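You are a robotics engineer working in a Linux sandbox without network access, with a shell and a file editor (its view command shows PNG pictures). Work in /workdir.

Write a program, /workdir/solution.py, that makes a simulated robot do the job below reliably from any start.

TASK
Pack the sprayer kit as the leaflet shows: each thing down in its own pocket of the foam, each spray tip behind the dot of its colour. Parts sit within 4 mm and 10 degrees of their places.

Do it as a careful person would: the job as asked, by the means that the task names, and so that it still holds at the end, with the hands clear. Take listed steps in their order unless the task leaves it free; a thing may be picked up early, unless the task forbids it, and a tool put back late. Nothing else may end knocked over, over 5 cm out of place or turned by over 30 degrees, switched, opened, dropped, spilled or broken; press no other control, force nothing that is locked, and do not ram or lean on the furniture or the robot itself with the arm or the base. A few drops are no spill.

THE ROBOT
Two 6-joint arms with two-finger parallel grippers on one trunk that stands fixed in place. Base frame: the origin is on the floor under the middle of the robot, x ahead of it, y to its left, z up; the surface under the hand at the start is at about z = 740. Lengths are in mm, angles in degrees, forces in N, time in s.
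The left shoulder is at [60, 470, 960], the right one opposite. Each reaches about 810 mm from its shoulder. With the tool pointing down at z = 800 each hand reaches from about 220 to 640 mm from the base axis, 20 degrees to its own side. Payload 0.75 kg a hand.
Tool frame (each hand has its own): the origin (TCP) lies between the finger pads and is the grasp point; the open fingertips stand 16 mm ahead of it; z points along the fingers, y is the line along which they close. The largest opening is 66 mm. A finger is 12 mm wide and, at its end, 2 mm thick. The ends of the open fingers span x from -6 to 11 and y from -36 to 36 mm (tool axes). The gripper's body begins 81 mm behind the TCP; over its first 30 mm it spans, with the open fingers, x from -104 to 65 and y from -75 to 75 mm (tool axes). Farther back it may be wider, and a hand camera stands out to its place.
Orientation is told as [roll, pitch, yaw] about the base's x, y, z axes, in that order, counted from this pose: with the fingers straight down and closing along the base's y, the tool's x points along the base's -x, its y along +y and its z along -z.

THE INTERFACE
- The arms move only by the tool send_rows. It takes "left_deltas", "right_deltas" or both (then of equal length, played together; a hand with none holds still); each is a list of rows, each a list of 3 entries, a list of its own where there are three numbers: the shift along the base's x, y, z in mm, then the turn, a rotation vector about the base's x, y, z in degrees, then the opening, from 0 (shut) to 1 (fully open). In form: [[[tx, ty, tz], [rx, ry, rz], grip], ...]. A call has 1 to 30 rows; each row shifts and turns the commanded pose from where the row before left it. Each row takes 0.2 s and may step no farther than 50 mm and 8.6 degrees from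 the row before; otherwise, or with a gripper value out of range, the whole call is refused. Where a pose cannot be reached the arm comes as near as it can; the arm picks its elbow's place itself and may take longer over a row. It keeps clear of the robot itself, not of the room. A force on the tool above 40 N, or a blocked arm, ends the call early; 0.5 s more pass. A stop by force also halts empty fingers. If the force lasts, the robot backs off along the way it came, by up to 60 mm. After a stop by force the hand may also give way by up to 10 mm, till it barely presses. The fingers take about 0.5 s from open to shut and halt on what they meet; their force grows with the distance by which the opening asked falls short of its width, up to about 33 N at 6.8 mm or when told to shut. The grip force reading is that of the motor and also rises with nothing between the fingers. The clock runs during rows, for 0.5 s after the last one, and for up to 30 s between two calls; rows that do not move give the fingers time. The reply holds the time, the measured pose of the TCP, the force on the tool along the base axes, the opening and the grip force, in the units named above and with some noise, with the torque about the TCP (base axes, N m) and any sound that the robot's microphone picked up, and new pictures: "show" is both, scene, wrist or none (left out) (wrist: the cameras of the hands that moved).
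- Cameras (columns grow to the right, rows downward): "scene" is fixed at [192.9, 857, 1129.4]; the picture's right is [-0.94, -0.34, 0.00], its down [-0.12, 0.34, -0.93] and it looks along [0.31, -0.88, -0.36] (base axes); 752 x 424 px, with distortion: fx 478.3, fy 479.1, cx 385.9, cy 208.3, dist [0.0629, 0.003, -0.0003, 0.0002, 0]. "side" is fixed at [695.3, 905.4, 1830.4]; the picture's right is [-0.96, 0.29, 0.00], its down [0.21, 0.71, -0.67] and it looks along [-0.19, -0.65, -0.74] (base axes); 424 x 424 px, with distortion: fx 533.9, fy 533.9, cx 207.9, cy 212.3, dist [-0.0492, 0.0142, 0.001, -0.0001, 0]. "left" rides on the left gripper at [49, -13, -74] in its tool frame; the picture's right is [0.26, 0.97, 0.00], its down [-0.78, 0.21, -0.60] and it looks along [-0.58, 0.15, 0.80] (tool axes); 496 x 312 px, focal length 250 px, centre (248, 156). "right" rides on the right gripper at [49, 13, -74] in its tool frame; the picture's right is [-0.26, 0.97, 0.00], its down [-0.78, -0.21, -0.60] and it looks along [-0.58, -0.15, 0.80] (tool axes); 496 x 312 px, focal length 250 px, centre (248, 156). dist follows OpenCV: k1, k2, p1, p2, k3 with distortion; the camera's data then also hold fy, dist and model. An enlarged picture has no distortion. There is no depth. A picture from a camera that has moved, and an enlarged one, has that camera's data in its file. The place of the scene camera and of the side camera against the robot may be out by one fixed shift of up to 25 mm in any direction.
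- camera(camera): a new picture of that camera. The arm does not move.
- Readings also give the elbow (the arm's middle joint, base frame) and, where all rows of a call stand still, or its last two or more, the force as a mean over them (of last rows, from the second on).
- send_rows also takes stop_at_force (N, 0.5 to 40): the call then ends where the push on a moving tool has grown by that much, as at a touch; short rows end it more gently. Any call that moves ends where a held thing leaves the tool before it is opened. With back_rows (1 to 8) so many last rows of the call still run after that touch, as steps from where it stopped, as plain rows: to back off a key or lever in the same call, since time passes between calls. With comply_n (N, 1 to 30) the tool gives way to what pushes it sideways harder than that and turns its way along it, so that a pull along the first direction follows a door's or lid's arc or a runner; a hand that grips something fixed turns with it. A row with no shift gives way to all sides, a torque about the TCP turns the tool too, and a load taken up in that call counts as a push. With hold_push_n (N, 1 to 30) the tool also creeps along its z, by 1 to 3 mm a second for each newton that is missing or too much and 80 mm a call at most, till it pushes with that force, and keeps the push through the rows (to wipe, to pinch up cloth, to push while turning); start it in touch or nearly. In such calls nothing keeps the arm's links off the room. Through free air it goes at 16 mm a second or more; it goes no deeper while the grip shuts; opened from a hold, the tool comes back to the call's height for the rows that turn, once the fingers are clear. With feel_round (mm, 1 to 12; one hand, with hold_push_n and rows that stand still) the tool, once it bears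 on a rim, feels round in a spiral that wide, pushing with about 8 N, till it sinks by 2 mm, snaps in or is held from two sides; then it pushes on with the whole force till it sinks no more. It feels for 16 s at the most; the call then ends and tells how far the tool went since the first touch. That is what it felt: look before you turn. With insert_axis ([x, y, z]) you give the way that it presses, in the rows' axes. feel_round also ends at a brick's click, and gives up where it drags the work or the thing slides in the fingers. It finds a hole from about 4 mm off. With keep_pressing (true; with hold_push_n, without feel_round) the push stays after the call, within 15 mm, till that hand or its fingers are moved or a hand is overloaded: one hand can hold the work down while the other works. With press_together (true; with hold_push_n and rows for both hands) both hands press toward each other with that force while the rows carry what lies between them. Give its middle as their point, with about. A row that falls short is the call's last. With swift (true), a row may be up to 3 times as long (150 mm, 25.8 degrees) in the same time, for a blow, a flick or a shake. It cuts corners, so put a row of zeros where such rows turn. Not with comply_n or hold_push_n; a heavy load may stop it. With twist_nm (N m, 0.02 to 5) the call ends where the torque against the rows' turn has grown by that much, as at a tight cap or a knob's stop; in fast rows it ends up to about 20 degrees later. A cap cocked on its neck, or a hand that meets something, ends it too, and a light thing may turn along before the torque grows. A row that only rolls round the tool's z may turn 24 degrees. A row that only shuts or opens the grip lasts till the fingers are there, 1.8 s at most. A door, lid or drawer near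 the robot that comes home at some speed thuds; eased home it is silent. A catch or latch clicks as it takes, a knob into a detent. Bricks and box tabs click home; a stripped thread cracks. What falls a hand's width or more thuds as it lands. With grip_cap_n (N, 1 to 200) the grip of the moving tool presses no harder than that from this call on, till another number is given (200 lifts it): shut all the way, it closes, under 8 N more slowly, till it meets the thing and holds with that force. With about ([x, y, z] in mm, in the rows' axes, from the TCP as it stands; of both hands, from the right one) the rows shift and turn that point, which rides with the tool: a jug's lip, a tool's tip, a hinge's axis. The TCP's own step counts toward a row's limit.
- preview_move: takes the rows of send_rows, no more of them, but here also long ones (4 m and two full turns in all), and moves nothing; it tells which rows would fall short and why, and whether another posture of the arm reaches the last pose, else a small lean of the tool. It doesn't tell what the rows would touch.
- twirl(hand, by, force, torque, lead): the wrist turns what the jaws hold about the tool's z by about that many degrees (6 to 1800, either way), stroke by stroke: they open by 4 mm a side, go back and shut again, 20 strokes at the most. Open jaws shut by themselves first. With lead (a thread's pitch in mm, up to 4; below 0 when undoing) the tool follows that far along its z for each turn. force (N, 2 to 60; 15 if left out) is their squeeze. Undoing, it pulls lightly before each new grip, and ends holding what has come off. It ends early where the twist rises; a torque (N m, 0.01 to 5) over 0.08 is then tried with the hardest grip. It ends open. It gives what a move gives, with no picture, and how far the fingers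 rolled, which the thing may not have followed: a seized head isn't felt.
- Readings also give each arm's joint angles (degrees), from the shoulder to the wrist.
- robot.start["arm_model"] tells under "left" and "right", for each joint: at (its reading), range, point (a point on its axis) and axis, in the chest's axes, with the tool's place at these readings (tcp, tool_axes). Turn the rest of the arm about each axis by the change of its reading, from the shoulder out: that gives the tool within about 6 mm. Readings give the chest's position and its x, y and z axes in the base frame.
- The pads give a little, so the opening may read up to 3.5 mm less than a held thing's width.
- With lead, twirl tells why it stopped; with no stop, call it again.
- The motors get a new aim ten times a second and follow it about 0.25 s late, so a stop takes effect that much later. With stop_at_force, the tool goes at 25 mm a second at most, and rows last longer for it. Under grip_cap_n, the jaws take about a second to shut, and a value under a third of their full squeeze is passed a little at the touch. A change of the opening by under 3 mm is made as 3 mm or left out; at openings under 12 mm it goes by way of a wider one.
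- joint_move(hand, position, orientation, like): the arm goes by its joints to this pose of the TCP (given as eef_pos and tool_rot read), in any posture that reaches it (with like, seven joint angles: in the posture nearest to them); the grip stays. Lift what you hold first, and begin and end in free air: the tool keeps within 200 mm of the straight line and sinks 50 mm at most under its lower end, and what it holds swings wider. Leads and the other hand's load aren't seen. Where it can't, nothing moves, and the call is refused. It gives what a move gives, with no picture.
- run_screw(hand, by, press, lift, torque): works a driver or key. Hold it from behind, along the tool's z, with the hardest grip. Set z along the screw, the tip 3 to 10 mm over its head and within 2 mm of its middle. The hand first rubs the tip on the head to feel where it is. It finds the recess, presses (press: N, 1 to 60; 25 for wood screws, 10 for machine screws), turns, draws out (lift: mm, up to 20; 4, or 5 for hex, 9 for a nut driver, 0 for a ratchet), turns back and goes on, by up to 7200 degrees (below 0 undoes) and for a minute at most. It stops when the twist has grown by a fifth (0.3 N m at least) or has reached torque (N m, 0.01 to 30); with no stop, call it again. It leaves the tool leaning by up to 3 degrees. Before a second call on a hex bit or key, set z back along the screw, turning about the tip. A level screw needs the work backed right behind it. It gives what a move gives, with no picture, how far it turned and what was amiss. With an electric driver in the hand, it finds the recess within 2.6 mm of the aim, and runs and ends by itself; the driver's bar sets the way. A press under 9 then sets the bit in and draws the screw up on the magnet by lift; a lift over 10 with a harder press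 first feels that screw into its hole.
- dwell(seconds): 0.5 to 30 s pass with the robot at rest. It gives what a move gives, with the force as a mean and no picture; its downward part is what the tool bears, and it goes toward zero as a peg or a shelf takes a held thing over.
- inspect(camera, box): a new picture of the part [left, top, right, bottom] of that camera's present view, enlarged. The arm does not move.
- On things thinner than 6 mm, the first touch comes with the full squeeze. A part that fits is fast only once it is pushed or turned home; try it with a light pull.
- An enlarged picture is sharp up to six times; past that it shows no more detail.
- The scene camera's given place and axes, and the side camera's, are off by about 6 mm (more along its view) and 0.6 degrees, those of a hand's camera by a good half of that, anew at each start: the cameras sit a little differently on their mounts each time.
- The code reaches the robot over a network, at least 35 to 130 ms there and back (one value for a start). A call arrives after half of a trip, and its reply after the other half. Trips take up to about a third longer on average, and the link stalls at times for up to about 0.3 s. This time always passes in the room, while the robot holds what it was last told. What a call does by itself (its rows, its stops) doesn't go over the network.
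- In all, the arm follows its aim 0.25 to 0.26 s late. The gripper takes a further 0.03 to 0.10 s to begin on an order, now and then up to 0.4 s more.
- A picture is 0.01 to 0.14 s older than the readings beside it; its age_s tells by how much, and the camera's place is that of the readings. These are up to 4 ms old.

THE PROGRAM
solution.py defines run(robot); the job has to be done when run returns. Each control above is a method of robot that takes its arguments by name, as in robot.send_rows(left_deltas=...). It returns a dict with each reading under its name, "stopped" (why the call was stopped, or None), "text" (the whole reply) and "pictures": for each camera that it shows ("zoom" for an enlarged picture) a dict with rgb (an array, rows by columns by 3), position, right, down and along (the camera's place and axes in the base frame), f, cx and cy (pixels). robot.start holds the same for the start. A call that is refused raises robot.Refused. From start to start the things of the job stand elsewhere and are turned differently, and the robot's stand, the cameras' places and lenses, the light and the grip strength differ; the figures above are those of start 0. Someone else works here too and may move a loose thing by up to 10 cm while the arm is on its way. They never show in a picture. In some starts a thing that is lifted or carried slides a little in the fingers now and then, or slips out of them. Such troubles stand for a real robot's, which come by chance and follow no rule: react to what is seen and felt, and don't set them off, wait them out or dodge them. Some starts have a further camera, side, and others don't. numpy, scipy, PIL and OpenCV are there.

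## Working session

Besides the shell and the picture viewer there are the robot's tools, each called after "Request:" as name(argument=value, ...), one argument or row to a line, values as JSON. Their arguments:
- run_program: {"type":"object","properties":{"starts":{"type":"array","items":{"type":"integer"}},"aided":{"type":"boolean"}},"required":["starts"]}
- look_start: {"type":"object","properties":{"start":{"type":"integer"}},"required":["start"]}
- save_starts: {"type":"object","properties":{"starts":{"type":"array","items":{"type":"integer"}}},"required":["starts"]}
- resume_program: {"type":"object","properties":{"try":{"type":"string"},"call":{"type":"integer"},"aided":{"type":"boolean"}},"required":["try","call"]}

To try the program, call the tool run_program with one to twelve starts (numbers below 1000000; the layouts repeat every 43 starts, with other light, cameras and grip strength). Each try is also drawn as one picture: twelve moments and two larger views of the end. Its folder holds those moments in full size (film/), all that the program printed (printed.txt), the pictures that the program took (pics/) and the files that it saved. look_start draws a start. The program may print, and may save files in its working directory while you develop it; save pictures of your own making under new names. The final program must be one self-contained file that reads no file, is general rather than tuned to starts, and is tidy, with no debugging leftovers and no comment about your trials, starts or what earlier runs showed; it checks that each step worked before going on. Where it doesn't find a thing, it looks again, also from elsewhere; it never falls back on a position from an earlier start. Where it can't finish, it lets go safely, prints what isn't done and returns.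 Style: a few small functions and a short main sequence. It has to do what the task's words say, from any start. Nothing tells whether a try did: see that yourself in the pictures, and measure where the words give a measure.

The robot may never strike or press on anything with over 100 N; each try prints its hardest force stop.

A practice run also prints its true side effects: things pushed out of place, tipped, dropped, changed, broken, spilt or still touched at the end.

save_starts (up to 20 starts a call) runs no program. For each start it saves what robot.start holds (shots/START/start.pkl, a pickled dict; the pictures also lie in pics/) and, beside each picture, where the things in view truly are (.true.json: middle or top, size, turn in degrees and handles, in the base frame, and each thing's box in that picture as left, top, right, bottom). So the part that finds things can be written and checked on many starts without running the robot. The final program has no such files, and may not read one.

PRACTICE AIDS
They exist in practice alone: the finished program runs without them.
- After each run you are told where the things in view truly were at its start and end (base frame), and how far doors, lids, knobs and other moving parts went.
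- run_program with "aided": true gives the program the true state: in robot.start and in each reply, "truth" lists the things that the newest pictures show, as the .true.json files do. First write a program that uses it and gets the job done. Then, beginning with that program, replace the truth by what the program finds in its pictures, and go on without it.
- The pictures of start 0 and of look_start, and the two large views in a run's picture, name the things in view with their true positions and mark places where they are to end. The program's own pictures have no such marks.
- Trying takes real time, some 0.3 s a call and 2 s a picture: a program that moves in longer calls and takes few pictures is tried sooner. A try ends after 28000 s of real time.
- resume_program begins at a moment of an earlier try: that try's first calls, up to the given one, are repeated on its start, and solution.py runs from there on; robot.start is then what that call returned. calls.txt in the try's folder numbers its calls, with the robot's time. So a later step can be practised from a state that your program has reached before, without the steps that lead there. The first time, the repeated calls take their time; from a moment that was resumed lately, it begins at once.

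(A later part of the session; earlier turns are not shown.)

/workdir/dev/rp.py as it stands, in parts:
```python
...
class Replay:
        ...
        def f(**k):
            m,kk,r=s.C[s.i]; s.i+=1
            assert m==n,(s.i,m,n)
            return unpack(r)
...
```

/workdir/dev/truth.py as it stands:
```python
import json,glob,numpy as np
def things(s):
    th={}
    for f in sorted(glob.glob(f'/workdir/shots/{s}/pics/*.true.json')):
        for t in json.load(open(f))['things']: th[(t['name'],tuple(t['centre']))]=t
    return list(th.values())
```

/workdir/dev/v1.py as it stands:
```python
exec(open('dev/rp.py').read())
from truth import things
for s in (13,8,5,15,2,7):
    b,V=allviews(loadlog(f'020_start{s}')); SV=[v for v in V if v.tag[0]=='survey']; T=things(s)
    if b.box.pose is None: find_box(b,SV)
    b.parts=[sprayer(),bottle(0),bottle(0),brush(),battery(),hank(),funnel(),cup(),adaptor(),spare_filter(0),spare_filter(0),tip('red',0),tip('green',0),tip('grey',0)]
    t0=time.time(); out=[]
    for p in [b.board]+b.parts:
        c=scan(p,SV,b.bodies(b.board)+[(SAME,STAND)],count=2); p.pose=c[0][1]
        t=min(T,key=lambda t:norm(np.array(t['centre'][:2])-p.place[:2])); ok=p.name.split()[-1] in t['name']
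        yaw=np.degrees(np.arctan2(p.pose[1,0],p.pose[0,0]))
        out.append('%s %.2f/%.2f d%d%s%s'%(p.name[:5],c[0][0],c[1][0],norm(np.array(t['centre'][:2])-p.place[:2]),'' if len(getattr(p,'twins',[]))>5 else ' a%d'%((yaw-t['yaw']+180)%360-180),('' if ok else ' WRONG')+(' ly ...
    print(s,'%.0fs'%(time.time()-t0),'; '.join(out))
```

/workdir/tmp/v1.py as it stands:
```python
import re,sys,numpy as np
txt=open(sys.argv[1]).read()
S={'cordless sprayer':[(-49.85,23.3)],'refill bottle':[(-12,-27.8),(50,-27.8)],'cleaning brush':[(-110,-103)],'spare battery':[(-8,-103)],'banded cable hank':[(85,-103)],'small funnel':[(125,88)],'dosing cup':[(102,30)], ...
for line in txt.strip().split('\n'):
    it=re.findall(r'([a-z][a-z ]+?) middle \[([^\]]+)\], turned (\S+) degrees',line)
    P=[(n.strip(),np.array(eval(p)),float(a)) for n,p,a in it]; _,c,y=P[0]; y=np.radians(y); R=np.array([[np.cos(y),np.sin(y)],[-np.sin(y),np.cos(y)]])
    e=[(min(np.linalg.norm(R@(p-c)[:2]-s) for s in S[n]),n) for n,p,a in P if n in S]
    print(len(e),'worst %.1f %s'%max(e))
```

Request:
run_program(
  starts=[41,42,71,501,888],
)

```text
start 41: the program ran to its end; ended at 1541 s after 890 calls; force stops 0; side effects: none; picture: runs/044_start41/film.png
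truly, at the start (base frame, mm): kit box middle [451.0, 25.0, 772.0], turned -90.0 degrees; cordless sprayer middle [568.0, 355.0, 764.0], turned -90.0 degrees; refill bottle middle [476.0, 274.0, 762.0], turned -76.0 degrees; refill bottle middle [345.0, 278.0, 762.0], turned -29.0 degrees; cleaning brush middle [384.0, 506.0, 748.0], turned 57.0 degrees; spare battery middle [465.0, -490.0, 749.0], turned 50.0 degrees; banded cable hank middle [402.0, 394.0, 749.0], turned -104.0 degrees; small funnel middle [575.0, -207.0, 762.0], turned 163.0 degrees; dosing cup middle [571.0, -393.0, 761.0], turned -128.0 degrees; charging adaptor middle [500.0, -402.0, 761.0], turned 147.0 degrees; spray tip middle [520.0, -285.0, 755.0], turned -62.0 degrees; spray tip middle [615.0, -305.0, 755.0], turned 34.0 degrees; spray tip middle [475.0, -273.0, 755.0], turned -71.0 degrees; spare filter middle [405.0, -500.0, 756.0], turned 50.0 degrees; spare filter middle [569.0, -298.0, 756.0], turned 67.0 degrees; kitting board middle [378.0, -323.0, 746.0], turned -97.0 degrees
truly, at the end (base frame, mm): kit box middle [447.0, 22.0, 772.0], turned -91.0 degrees; cordless sprayer middle [471.0, 73.0, 777.0], turned -91.0 degrees; refill bottle middle [419.0, -27.0, 777.0], turned -91.0 degrees; refill bottle middle [419.0, 36.0, 777.0], turned -91.0 degrees; cleaning brush middle [345.0, 134.0, 778.0], turned -91.0 degrees; spare battery middle [343.0, 33.0, 777.0], turned -91.0 degrees; banded cable hank middle [344.0, -62.0, 778.0], turned 89.0 degrees; small funnel middle [533.0, -102.0, 780.0], turned 122.0 degrees; dosing cup middle [476.0, -81.0, 778.0], turned 52.0 degrees; charging adaptor middle [473.0, -125.0, 778.0], turned 89.0 degrees; spray tip middle [428.0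, -72.0, 780.0], turned -93.0 degrees; spray tip middle [428.0, -101.0, 780.0], turned 166.0 degrees; spray tip middle [427.0, -131.0, 780.0], turned -43.0 degrees; spare filter middle [383.0, -82.0, 780.0], turned -103.0 degrees; spare filter middle [383.0, -123.0, 780.0], turned -85.0 degrees; kitting board middle [378.0, -323.0, 746.0], turned -97.0 degrees
the funnel is not where it was
Done: each part was seen to lie in its pocket.

start 42: the program ran to its end; ended at 1397 s after 796 calls; force stops 0; side effects: none; picture: runs/044_start42/film.png
truly, at the start (base frame, mm): kit box middle [471.0, 24.0, 772.0], turned -81.0 degrees; cordless sprayer middle [623.0, 387.0, 764.0], turned -94.0 degrees; refill bottle middle [476.0, 311.0, 762.0], turned -97.0 degrees; refill bottle middle [351.0, 279.0, 762.0], turned 77.0 degrees; cleaning brush middle [388.0, 427.0, 748.0], turned 99.0 degrees; spare battery middle [539.0, -378.0, 749.0], turned 49.0 degrees; banded cable hank middle [457.0, 463.0, 749.0], turned -27.0 degrees; small funnel middle [573.0, -277.0, 762.0], turned 80.0 degrees; dosing cup middle [634.0, -492.0, 761.0], turned 125.0 degrees; charging adaptor middle [657.0, -378.0, 761.0], turned 123.0 degrees; spray tip middle [479.0, -304.0, 755.0], turned -49.0 degrees; spray tip middle [552.0, -498.0, 755.0], turned 127.0 degrees; spray tip middle [478.0, -225.0, 755.0], turned -98.0 degrees; spare filter middle [643.0, -268.0, 756.0], turned -54.0 degrees; spare filter middle [388.0, -445.0, 756.0], turned 4.0 degrees; kitting board middle [378.0, -310.0, 746.0], turned -90.0 degrees
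truly, at the end (base frame, mm): kit box middle [468.0, 24.0, 772.0], turned -82.0 degrees; cordless sprayer middle [485.0, 77.0, 777.0], turned -82.0 degrees; refill bottle middle [448.0, -30.0, 777.0], turned -82.0 degrees; refill bottle middle [440.0, 32.0, 777.0], turned -82.0 degrees; cleaning brush middle [350.0, 118.0, 778.0], turned -82.0 degrees; spare battery middle [366.0, 16.0, 777.0], turned -82.0 degrees; banded cable hank middle [377.0, -75.0, 778.0], turned 98.0 degrees; small funnel middle [573.0, -86.0, 780.0], turned 177.0 degrees; dosing cup middle [513.0, -72.0, 778.0], turned 154.0 degrees; charging adaptor middle [517.0, -120.0, 778.0], turned 98.0 degrees; spray tip middle [464.0, -72.0, 780.0], turned 86.0 degrees; spray tip middle [467.0, -102.0, 780.0], turned -11.0 degrees; spray tip middle [472.0, -131.0, 780.0], turned -69.0 degrees; spare filter middle [421.0, -89.0, 780.0], turned 43.0 degrees; spare filter middle [427.0, -129.0, 780.0], turned 180.0 degrees; kitting board middle [378.0, -310.0, 746.0], turned -90.0 degrees
Done: each part was seen to lie in its pocket.

start 71: the program ran to its end; ended at 1948 s after 1136 calls; force stops 0; side effects: none; picture: runs/044_start71/film.png
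truly, at the start (base frame, mm): kit box middle [593.0, -30.0, 772.0], turned -90.0 degrees; cordless sprayer middle [659.0, 347.0, 764.0], turned -83.0 degrees; refill bottle middle [600.0, 285.0, 762.0], turned -69.0 degrees; refill bottle middle [453.0, 222.0, 762.0], turned -152.0 degrees; cleaning brush middle [502.0, 485.0, 748.0], turned -79.0 degrees; spare battery middle [637.0, -510.0, 749.0], turned -111.0 degrees; banded cable hank middle [428.0, 328.0, 749.0], turned -62.0 degrees; small funnel middle [718.0, -292.0, 762.0], turned -90.0 degrees; dosing cup middle [738.0, -360.0, 761.0], turned 160.0 degrees; charging adaptor middle [570.0, -486.0, 761.0], turned -131.0 degrees; spray tip middle [588.0, -323.0, 755.0], turned -108.0 degrees; spray tip middle [622.0, -407.0, 755.0], turned 54.0 degrees; spray tip middle [558.0, -247.0, 755.0], turned 125.0 degrees; spare filter middle [398.0, -303.0, 756.0], turned 57.0 degrees; spare filter middle [419.0, -142.0, 756.0], turned -164.0 degrees; kitting board middle [478.0, -360.0, 746.0], turned -90.0 degrees
truly, at the end (base frame, mm): kit box middle [589.0, -18.0, 772.0], turned -89.0 degrees; cordless sprayer middle [612.0, 33.0, 777.0], turned -89.0 degrees; refill bottle middle [562.0, -7.0, 777.0], turned -89.0 degrees; refill bottle middle [562.0, -68.0, 777.0], turned -89.0 degrees; cleaning brush middle [484.0, 91.0, 778.0], turned -89.0 degrees; spare battery middle [486.0, -11.0, 777.0], turned -89.0 degrees; banded cable hank middle [487.0, -105.0, 778.0], turned 91.0 degrees; small funnel middle [680.0, -142.0, 780.0], turned -57.0 degrees; dosing cup middle [620.0, -120.0, 778.0], turned -147.0 degrees; charging adaptor middle [618.0, -166.0, 778.0], turned -89.0 degrees; spray tip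 middle [572.0, -113.0, 780.0], turned -143.0 degrees; spray tip middle [572.0, -143.0, 780.0], turned -26.0 degrees; spray tip middle [572.0, -173.0, 780.0], turned 24.0 degrees; spare filter middle [527.0, -124.0, 780.0], turned 177.0 degrees; spare filter middle [530.0, -164.0, 780.0], turned -29.0 degrees; kitting board middle [478.0, -360.0, 746.0], turned -90.0 degrees
the box is not where it was
Done: each part was seen to lie in its pocket.

start 501: the program ran to its end; ended at 6926 s after 2725 calls; force stops 1, the hardest at 40 N; side effects: none; picture: runs/044_start501/film.png
truly, at the start (base frame, mm): kit box middle [593.0, -30.0, 772.0], turned -90.0 degrees; cordless sprayer middle [659.0, 347.0, 764.0], turned -83.0 degrees; refill bottle middle [600.0, 285.0, 762.0], turned -69.0 degrees; refill bottle middle [453.0, 222.0, 762.0], turned -152.0 degrees; cleaning brush middle [502.0, 485.0, 748.0], turned -79.0 degrees; spare battery middle [637.0, -510.0, 749.0], turned -111.0 degrees; banded cable hank middle [428.0, 328.0, 749.0], turned -62.0 degrees; small funnel middle [718.0, -292.0, 762.0], turned -90.0 degrees; dosing cup middle [738.0, -360.0, 761.0], turned 160.0 degrees; charging adaptor middle [570.0, -486.0, 761.0], turned -131.0 degrees; spray tip middle [588.0, -323.0, 755.0], turned -108.0 degrees; spray tip middle [622.0, -407.0, 755.0], turned 54.0 degrees; spray tip middle [558.0, -247.0, 755.0], turned 125.0 degrees; spare filter middle [398.0, -303.0, 756.0], turned 57.0 degrees; spare filter middle [419.0, -142.0, 756.0], turned -164.0 degrees; kitting board middle [478.0, -360.0, 746.0], turned -90.0 degrees
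truly, at the end (base frame, mm): kit box middle [597.0, -29.0, 772.0], turned -92.0 degrees; cordless sprayer middle [621.0, 21.0, 777.0], turned -93.0 degrees; refill bottle middle [570.0, -16.0, 777.0], turned -92.0 degrees; refill bottle middle [567.0, -77.0, 777.0], turned -93.0 degrees; cleaning brush middle [500.0, 85.0, 778.0], turned -92.0 degrees; spare battery middle [403.0, -7.0, 749.0], turned -94.0 degrees; banded cable hank middle [491.0, -109.0, 778.0], turned -92.0 degrees; small funnel middle [680.0, -156.0, 780.0], turned -76.0 degrees; dosing cup middle [622.0, -132.0, 778.0], turned -151.0 degrees; charging adaptor middle [619.0, -176.0, 778.0], turned -92.0 degrees; spray tip middle [575.0, -121.0, 780.0], turned -148.0 degrees; spray tip middle [574.0, -151.0, 780.0], turned 38.0 degrees; spray tip middle [573.0, -181.0, 780.0], turned -85.0 degrees; spare filter middle [531.0, -130.0, 780.0], turned 129.0 degrees; spare filter middle [529.0, -170.0, 780.0], turned -39.0 degrees; kitting board middle [478.0, -360.0, 746.0], turned -90.0 degrees
 N (the readings are from after the stop); the commanded pose is now the measured one
the battery does not lie as expected
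the battery is not to be seen
the box is not where it was
the battery offers no hold where it was seen
the battery offers no hold where it was seen
something is in the way of the left hand
the battery is still in the way
the battery does not lie as expected
the battery offers no hold where it was seen
the battery offers no hold where it was seen
the battery offers no hold where it was seen
the battery offers no hold where it was seen
the battery offers no hold where it was seen
the battery offers no hold where it was seen
the battery offers no hold where it was seen
the battery offers no hold where it was seen
the battery offers no hold where it was seen
the battery offers no hold where it was seen
the battery offers no hold where it was seen
the battery offers no hold where it was seen
the battery offers no hold where it was seen
the battery offers no hold where it was seen
the battery is not to be seen
the battery offers no hold where it was seen
the battery offers no hold where it was seen
the battery offers no hold where it was seen
the battery offers no hold where it was seen
the battery offers no hold where it was seen
the battery is not to be seen
the battery offers no hold where it was seen
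the battery offers no hold where it was seen
the battery offers no hold where it was seen
the battery offers no hold where it was seen
the battery offers no hold where it was seen
the battery does not lie as expected
the battery offers no hold where it was seen
the battery offers no hold where it was seen
the battery does not lie as expected
the battery offers no hold where it was seen
the battery offers no hold where it was seen
the battery is not to be seen
the battery offers no hold where it was seen
the battery offers no hold where it was seen
the battery offers no hold where it was seen
the battery offers no hold where it was seen
the battery offers no hold where it was seen
the battery offers no hold where it was seen
the battery is not to be seen
the battery offers no hold where it was seen
the battery offers no hold where it was seen
the battery offers no hold where it was seen
the battery offers no hold where it was seen
the battery offers no hold where it was seen
the battery offers no hold where it was seen
the battery offers no hold where it was seen
the battery is not to be seen
Not done: not known to lie in its pocket: battery

start 888: the program ran to its end; ended at 2034 s after 1168 calls; force stops 0; side effects: none; picture: runs/044_start888/film.png
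truly, at the start (base frame, mm): kit box middle [593.0, -30.0, 772.0], turned -90.0 degrees; cordless sprayer middle [659.0, 347.0, 764.0], turned -83.0 degrees; refill bottle middle [600.0, 285.0, 762.0], turned -69.0 degrees; refill bottle middle [453.0, 222.0, 762.0], turned -152.0 degrees; cleaning brush middle [502.0, 485.0, 748.0], turned -79.0 degrees; spare battery middle [637.0, -510.0, 749.0], turned -111.0 degrees; banded cable hank middle [428.0, 328.0, 749.0], turned -62.0 degrees; small funnel middle [718.0, -292.0, 762.0], turned -90.0 degrees; dosing cup middle [738.0, -360.0, 761.0], turned 160.0 degrees; charging adaptor middle [570.0, -486.0, 761.0], turned -131.0 degrees; spray tip middle [588.0, -323.0, 755.0], turned -108.0 degrees; spray tip middle [622.0, -407.0, 755.0], turned 54.0 degrees; spray tip middle [558.0, -247.0, 755.0], turned 125.0 degrees; spare filter middle [398.0, -303.0, 756.0], turned 57.0 degrees; spare filter middle [419.0, -142.0, 756.0], turned -164.0 degrees; kitting board middle [478.0, -360.0, 746.0], turned -90.0 degrees
truly, at the end (base frame, mm): kit box middle [608.0, -16.0, 772.0], turned -89.0 degrees; cordless sprayer middle [630.0, 35.0, 777.0], turned -89.0 degrees; refill bottle middle [580.0, -65.0, 777.0], turned -90.0 degrees; refill bottle middle [579.0, -4.0, 777.0], turned -90.0 degrees; cleaning brush middle [504.0, 92.0, 778.0], turned -90.0 degrees; spare battery middle [504.0, -8.0, 777.0], turned -89.0 degrees; banded cable hank middle [506.0, -101.0, 778.0], turned 90.0 degrees; small funnel middle [698.0, -139.0, 780.0], turned -82.0 degrees; dosing cup middle [640.0, -117.0, 778.0], turned 128.0 degrees; charging adaptor middle [638.0, -164.0, 778.0], turned -88.0 degrees; spray tip middle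 [590.0, -111.0, 780.0], turned -6.0 degrees; spray tip middle [590.0, -141.0, 780.0], turned 45.0 degrees; spray tip middle [593.0, -170.0, 780.0], turned -1.0 degrees; spare filter middle [546.0, -122.0, 780.0], turned 87.0 degrees; spare filter middle [547.0, -162.0, 780.0], turned 9.0 degrees; kitting board middle [478.0, -360.0, 746.0], turned -90.0 degrees
the battery is not where it was
the brush does not go into its pocket
the brush does not go into its pocket
Done: each part was seen to lie in its pocket.
```

```bash
cd /workdir; cmp solution.py runs/044_start888/solution.py && cmp solution.py runs/043_start36/solution.py && echo same; head -5 runs/044_start501/printed.txt | cut -c1-300; cat > tmp/ends.txt <<'E'
kit box middle [457.0, -20.0, 772.0], turned -92.0 degrees; cordless sprayer middle [481.0, 30.0, 777.0], turned -93.0 degrees; refill bottle middle [429.0, -6.0, 777.0], turned -92.0 degrees; refill bottle middle [427.0, -68.0, 777.0], turned -92.0 degrees; cleaning brush middle [358.0, 95.0, 778.0], turned -92.0 degrees; spare battery middle [355.0, -7.0, 777.0], turned -92.0 degrees; banded cable hank middle [350.0, -100.0, 778.0], turned 87.0 degrees; small funnel middle [540.0, -147.0, 780.0], turned -72.0 degrees; dosing cup middle [483.0, -123.0, 778.0], turned 101.0 degrees; charging adaptor middle [479.0, -168.0, 778.0], turned -92.0 degrees; spray tip middle [434.0, -113.0, 780.0], turned 142.0 degrees; spray tip middle [434.0, -142.0, 780.0], turned -33.0 degrees; spray tip middle [433.0, -173.0, 780.0], turned 62.0 degrees; spare filter middle [391.0, -122.0, 780.0], turned -71.0 degrees; spare filter middle [388.0, -162.0, 780.0], turned -88.0 degrees
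kit box middle [477.0, 15.0, 772.0], turned -90.0 degrees; cordless sprayer middle [501.0, 65.0, 777.0], turned -90.0 degrees; refill bottle middle [450.0, 27.0, 777.0], turned -90.0 degrees; refill bottle middle [450.0, -35.0, 777.0], turned -90.0 degrees; cleaning brush middle [375.0, 125.0, 778.0], turned -90.0 degrees; spare battery middle [373.0, 23.0, 777.0], turned -90.0 degrees; banded cable hank middle [375.0, -70.0, 778.0], turned 90.0 degrees; small funnel middle [565.0, -109.0, 780.0], turned -147.0 degrees; dosing cup middle [507.0, -87.0, 778.0], turned -143.0 degrees; charging adaptor middle [505.0, -134.0, 778.0], turned 90.0 degrees; spray tip middle [457.0, -78.0, 780.0], turned -28.0 degrees; spray tip middle [458.0, -109.0, 780.0], turned -70.0 degrees; spray tip middle [457.0, -139.0, 780.0], turned -73.0 degrees; spare filter middle [414.0, -88.0, 780.0], turned 112.0 degrees; spare filter middle [413.0, -129.0, 780.0], turned 18.0 degrees
kit box middle [525.0, -33.0, 772.0], turned -94.0 degrees; cordless sprayer middle [550.0, 16.0, 777.0], turned -94.0 degrees; refill bottle middle [498.0, -19.0, 777.0], turned -94.0 degrees; refill bottle middle [493.0, -80.0, 777.0], turned -94.0 degrees; cleaning brush middle [430.0, 85.0, 778.0], turned -94.0 degrees; spare battery middle [422.0, -17.0, 777.0], turned -94.0 degrees; banded cable hank middle [416.0, -109.0, 778.0], turned 85.0 degrees; small funnel middle [603.0, -164.0, 780.0], turned -154.0 degrees; dosing cup middle [547.0, -136.0, 778.0], turned -161.0 degrees; charging adaptor middle [541.0, -183.0, 778.0], turned -94.0 degrees; spray tip middle [500.0, -125.0, 780.0], turned 82.0 degrees; spray tip middle [498.0, -155.0, 780.0], turned -116.0 degrees; spray tip middle [496.0, -185.0, 780.0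], turned 16.0 degrees; spare filter middle [455.0, -134.0, 780.0], turned -162.0 degrees; spare filter middle [452.0, -173.0, 780.0], turned -162.0 degrees
kit box middle [460.0, 24.0, 772.0], turned 99.0 degrees; cordless sprayer middle [447.0, -29.0, 777.0], turned 98.0 degrees; refill bottle middle [478.0, 79.0, 777.0], turned 99.0 degrees; refill bottle middle [489.0, 17.0, 777.0], turned 99.0 degrees; cleaning brush middle [581.0, -67.0, 778.0], turned 99.0 degrees; spare battery middle [562.0, 33.0, 777.0], turned 99.0 degrees; banded cable hank middle [547.0, 125.0, 778.0], turned 99.0 degrees; small funnel middle [353.0, 134.0, 780.0], turned -50.0 degrees; dosing cup middle [414.0, 120.0, 778.0], turned 16.0 degrees; charging adaptor middle [409.0, 166.0, 778.0], turned 99.0 degrees; spray tip middle [462.0, 120.0, 780.0], turned -108.0 degrees; spray tip middle [458.0, 150.0, 780.0], turned 81.0 degrees; spray tip middle [452.0, 179.0, 780.0], turned 123.0 degrees; spare filter middle [503.0, 138.0, 780.0], turned 139.0 degrees; spare filter middle [497.0, 177.0, 780.0], turned 5.0 degrees
kit box middle [351.0, 22.0, 772.0], turned -93.0 degrees; cordless sprayer middle [377.0, 70.0, 777.0], turned -92.0 degrees; refill bottle middle [321.0, -26.0, 777.0], turned -93.0 degrees; refill bottle middle [324.0, 35.0, 777.0], turned -92.0 degrees; cleaning brush middle [252.0, 136.0, 778.0], turned -93.0 degrees; spare battery middle [248.0, 34.0, 777.0], turned -92.0 degrees; banded cable hank middle [245.0, -57.0, 778.0], turned 87.0 degrees; small funnel middle [433.0, -107.0, 780.0], turned 43.0 degrees; dosing cup middle [376.0, -82.0, 778.0], turned 121.0 degrees; charging adaptor middle [371.0, -127.0, 778.0], turned -92.0 degrees; spray tip middle [328.0, -71.0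, 780.0], turned -83.0 degrees; spray tip middle [326.0, -101.0, 780.0], turned 37.0 degrees; spray tip middle [325.0, -131.0, 780.0], turned -31.0 degrees; spare filter middle [284.0, -80.0, 780.0], turned -148.0 degrees; spare filter middle [281.0, -120.0, 780.0], turned -72.0 degrees
kit box middle [447.0, 22.0, 772.0], turned -91.0 degrees; cordless sprayer middle [471.0, 73.0, 777.0], turned -91.0 degrees; refill bottle middle [419.0, -27.0, 777.0], turned -91.0 degrees; refill bottle middle [419.0, 36.0, 777.0], turned -91.0 degrees; cleaning brush middle [345.0, 134.0, 778.0], turned -91.0 degrees; spare battery middle [343.0, 33.0, 777.0], turned -91.0 degrees; banded cable hank middle [344.0, -62.0, 778.0], turned 89.0 degrees; small funnel middle [533.0, -102.0, 780.0], turned 122.0 degrees; dosing cup middle [476.0, -81.0, 778.0], turned 52.0 degrees; charging adaptor middle [473.0, -125.0, 778.0], turned 89.0 degrees; spray tip middle [428.0, -72.0, 780.0], turned -93.0 degrees; spray tip middle [428.0, -101.0, 780.0], turned 166.0 degrees; spray tip middle [427.0, -131.0, 780.0], turned -43.0 degrees; spare filter middle [383.0, -82.0, 780.0], turned -103.0 degrees; spare filter middle [383.0, -123.0, 780.0], turned -85.0 degrees
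kit box middle [468.0, 24.0, 772.0], turned -82.0 degrees; cordless sprayer middle [485.0, 77.0, 777.0], turned -82.0 degrees; refill bottle middle [448.0, -30.0, 777.0], turned -82.0 degrees; refill bottle middle [440.0, 32.0, 777.0], turned -82.0 degrees; cleaning brush middle [350.0, 118.0, 778.0], turned -82.0 degrees; spare battery middle [366.0, 16.0, 777.0], turned -82.0 degrees; banded cable hank middle [377.0, -75.0, 778.0], turned 98.0 degrees; small funnel middle [573.0, -86.0, 780.0], turned 177.0 degrees; dosing cup middle [513.0, -72.0, 778.0], turned 154.0 degrees; charging adaptor middle [517.0, -120.0, 778.0], turned 98.0 degrees; spray tip middle [464.0, -72.0, 780.0], turned 86.0 degrees; spray tip middle [467.0, -102.0, 780.0], turned -11.0 degrees; spray tip middle [472.0, -131.0, 780.0], turned -69.0 degrees; spare filter middle [421.0, -89.0, 780.0], turned 43.0 degrees; spare filter middle [427.0, -129.0, 780.0], turned 180.0 degrees
kit box middle [589.0, -18.0, 772.0], turned -89.0 degrees; cordless sprayer middle [612.0, 33.0, 777.0], turned -89.0 degrees; refill bottle middle [562.0, -7.0, 777.0], turned -89.0 degrees; refill bottle middle [562.0, -68.0, 777.0], turned -89.0 degrees; cleaning brush middle [484.0, 91.0, 778.0], turned -89.0 degrees; spare battery middle [486.0, -11.0, 777.0], turned -89.0 degrees; banded cable hank middle [487.0, -105.0, 778.0], turned 91.0 degrees; small funnel middle [680.0, -142.0, 780.0], turned -57.0 degrees; dosing cup middle [620.0, -120.0, 778.0], turned -147.0 degrees; charging adaptor middle [618.0, -166.0, 778.0], turned -89.0 degrees; spray tip middle [572.0, -113.0, 780.0], turned -143.0 degrees; spray tip middle [572.0, -143.0, 780.0], turned -26.0 degrees; spray tip middle [572.0, -173.0, 780.0],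 turned 24.0 degrees; spare filter middle [527.0, -124.0, 780.0], turned 177.0 degrees; spare filter middle [530.0, -164.0, 780.0], turned -29.0 degrees
kit box middle [608.0, -16.0, 772.0], turned -89.0 degrees; cordless sprayer middle [630.0, 35.0, 777.0], turned -89.0 degrees; refill bottle middle [580.0, -65.0, 777.0], turned -90.0 degrees; refill bottle middle [579.0, -4.0, 777.0], turned -90.0 degrees; cleaning brush middle [504.0, 92.0, 778.0], turned -90.0 degrees; spare battery middle [504.0, -8.0, 777.0], turned -89.0 degrees; banded cable hank middle [506.0, -101.0, 778.0], turned 90.0 degrees; small funnel middle [698.0, -139.0, 780.0], turned -82.0 degrees; dosing cup middle [640.0, -117.0, 778.0], turned 128.0 degrees; charging adaptor middle [638.0, -164.0, 778.0], turned -88.0 degrees; spray tip middle [590.0, -111.0, 780.0], turned -6.0 degrees; spray tip middle [590.0, -141.0, 780.0], turned 45.0 degrees; spray tip middle [593.0, -170.0, 780.0], turned -1.0 degrees; spare filter middle [546.0, -122.0, 780.0], turned 87.0 degrees; spare filter middle [547.0, -162.0, 780.0], turned 9.0 degrees
E
python tmp/v1.py tmp/ends.txt
python - <<'E'
import glob,cv2,numpy as np
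ims=[]
for r in sorted(glob.glob('runs/043_start*'))+sorted(glob.glob('runs/044_start*')):
    F=sorted(glob.glob(r+'/pics/*.png'),key=lambda f:int(f.split('/')[-1].split('_')[0]))
    k=-9 if not r.endswith(('71','888','39','501')) else -9
    im=cv2.imread(F[k]); cv2.putText(im,r[9:]+' n%d'%len(F),(5,20),0,0.6,(0,255,255),2); ims.append(cv2.resize(im,(400,252)))
ims+=[0*ims[0]]*2
cv2.imwrite('tmp/m.png',np.vstack([np.hstack(ims[i:i+4]) for i in (0,4,8)]))
E
```

```text
same
the left arm was stopped: stopped in row 4 (left hand): the force on the tool passed its limit at 40 N (the readings are from after the stop); the commanded pose is now the measured one
the battery does not lie as expected
the battery is not to be seen
the box is not where it was
the battery offers no hold where it was seen
14 worst 2.1 spare filter
14 worst 2.2 spare filter
14 worst 1.9 cordless sprayer
14 worst 2.6 cleaning brush
14 worst 2.3 cleaning brush
14 worst 2.5 small funnel
14 worst 1.9 spare battery
14 worst 1.8 spare filter
14 worst 2.3 spray tip
```

View /workdir/tmp/m.png

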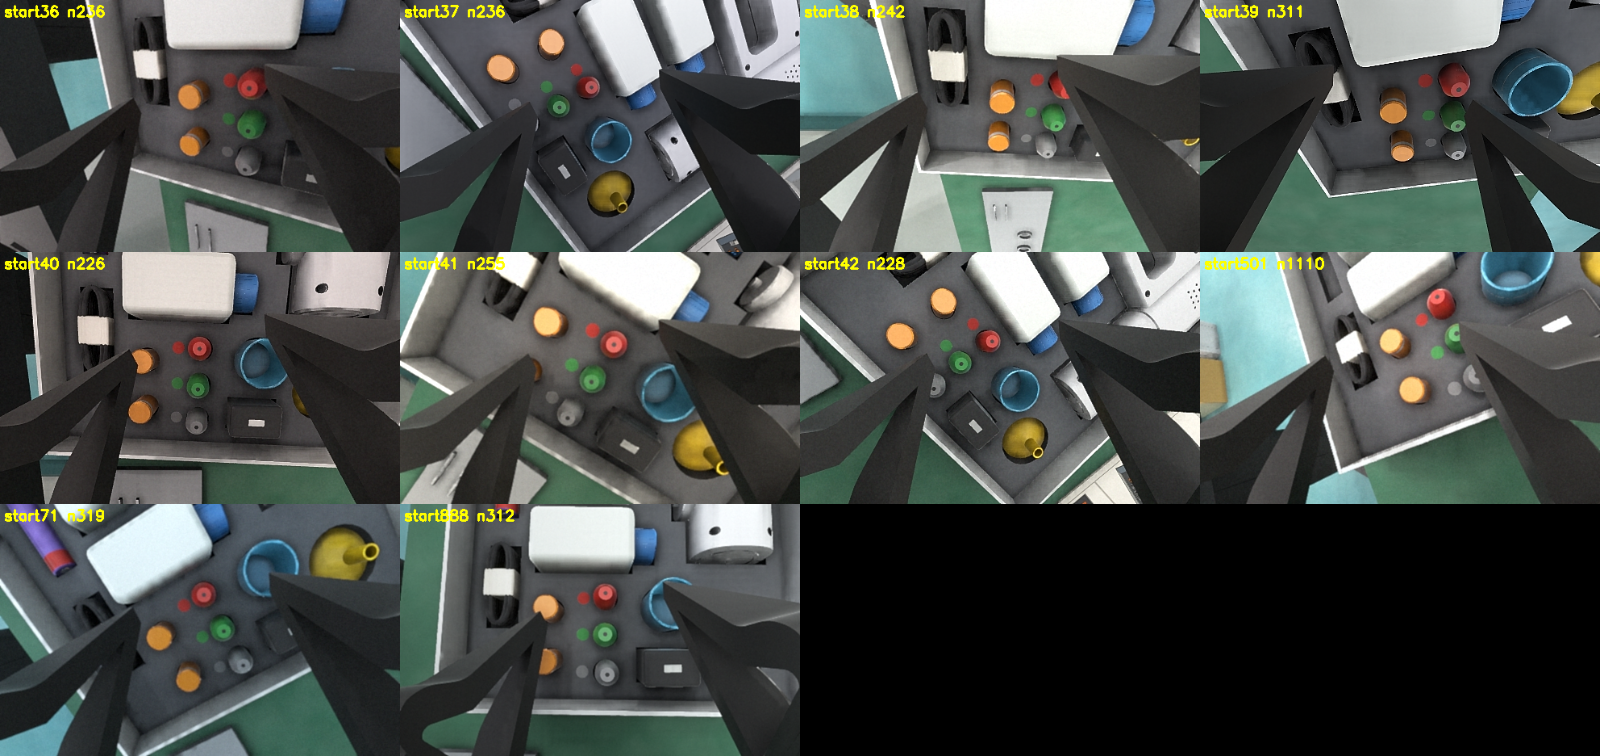

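View /workdir/runs/044_start501/film.png

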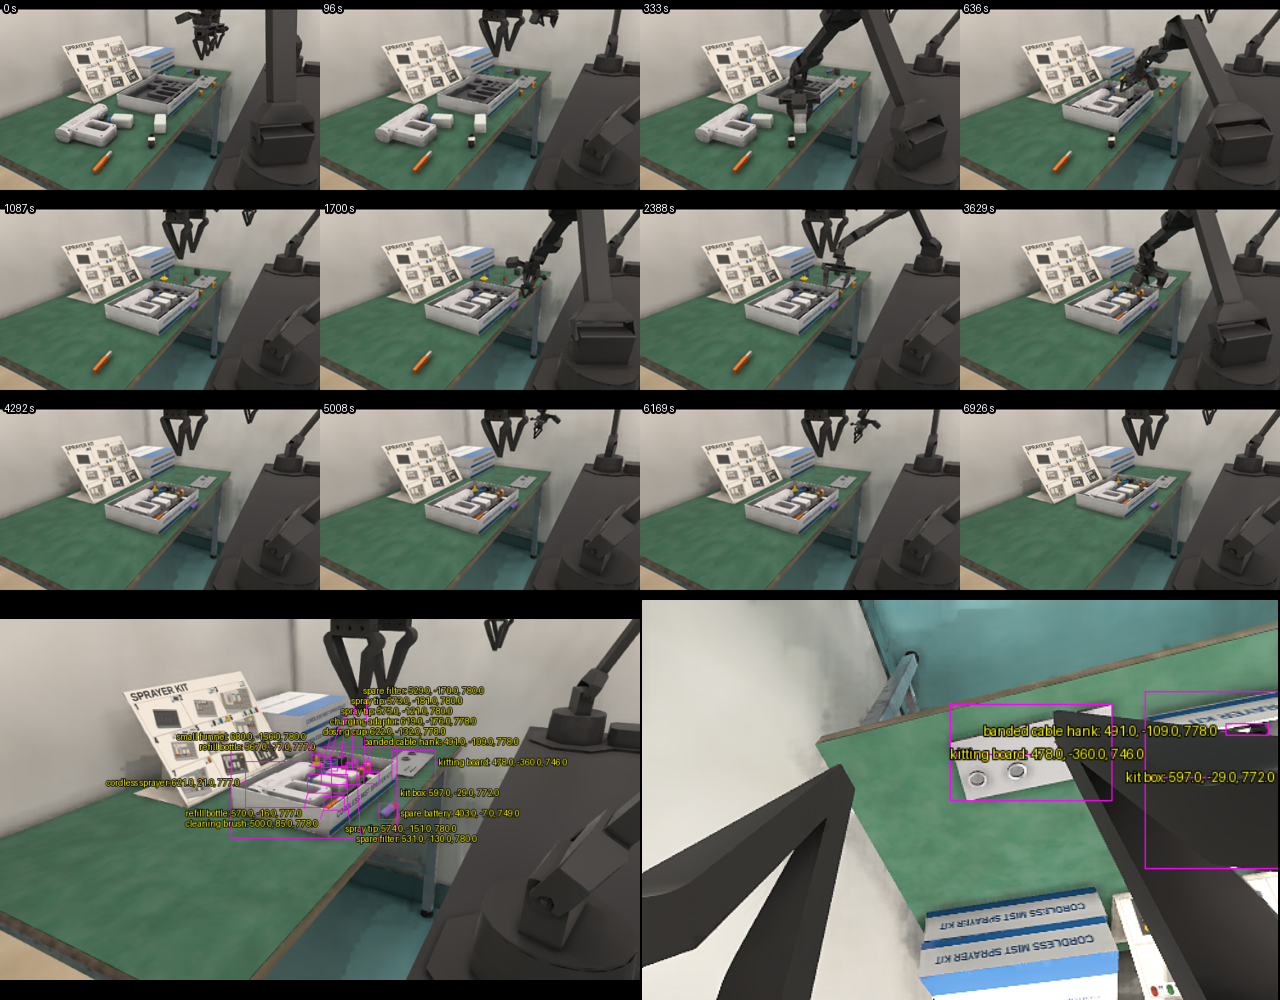

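```bash
cd /workdir; python - <<'E'
import glob,cv2,numpy as np
F=sorted(glob.glob('runs/044_start501/pics/*.png'),key=lambda f:int(f.split('/')[-1].split('_')[0]))
def purple(f):
    h=cv2.cvtColor(cv2.imread(f),cv2.COLOR_BGR2HSV); return ((abs(h[...,0].astype(int)-135)<14)&(h[...,1]>60)).sum()
S=[max(F[a:a+130],key=purple) for a in range(120,1100,125)]
ims=[]
for f in S:
    im=cv2.imread(f); cv2.putText(im,f.split('/')[-1],(5,20),0,0.6,(0,255,255),2); ims.append(cv2.resize(im,(400,252)))
cv2.imwrite('tmp/m.png',np.vstack([np.hstack(ims[:4]),np.hstack(ims[4:8])]))
E
grep -n "#" solution.py | grep -v -- "-----" | cut -c1-160; grep -c "open(\|pickle\|truth" solution.py
```

```text
218:# Weights on red, green and blue whose sum drops from a thing of that colour to what lies around it.
223:# Hue, its tolerance, and the ranges of saturation and value, with the table's green taken as TABLE_GREEN.
1582:PATIENCE = 9000.0  # seconds on the robot's clock
0
```

View /workdir/tmp/m.png

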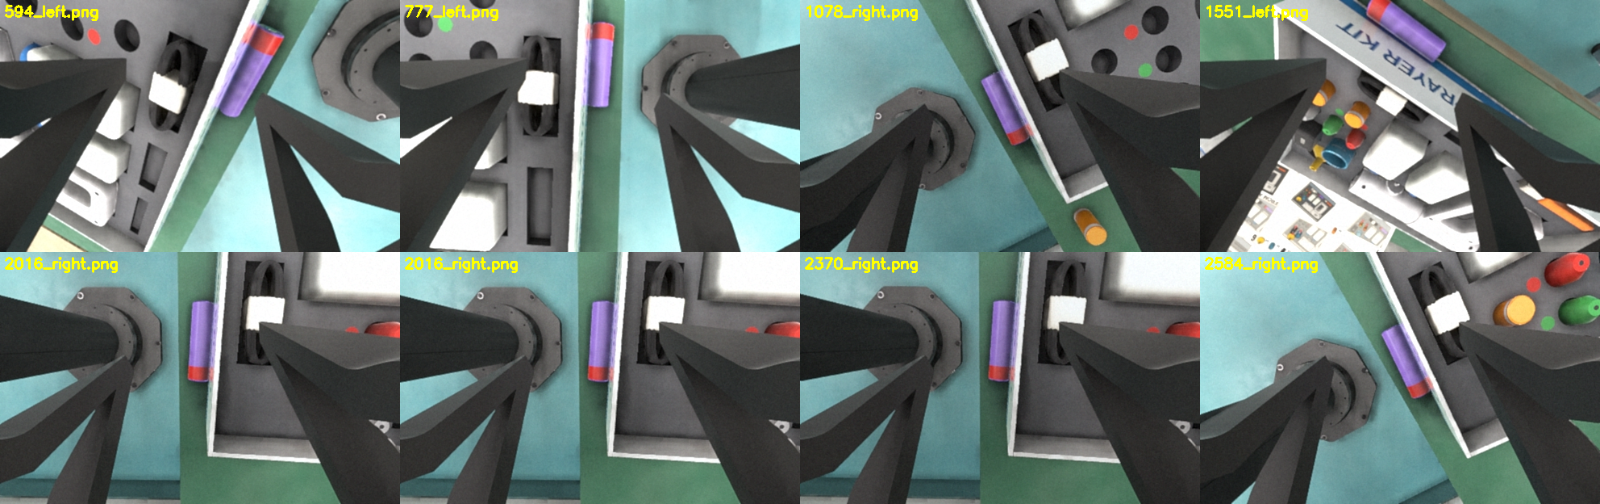

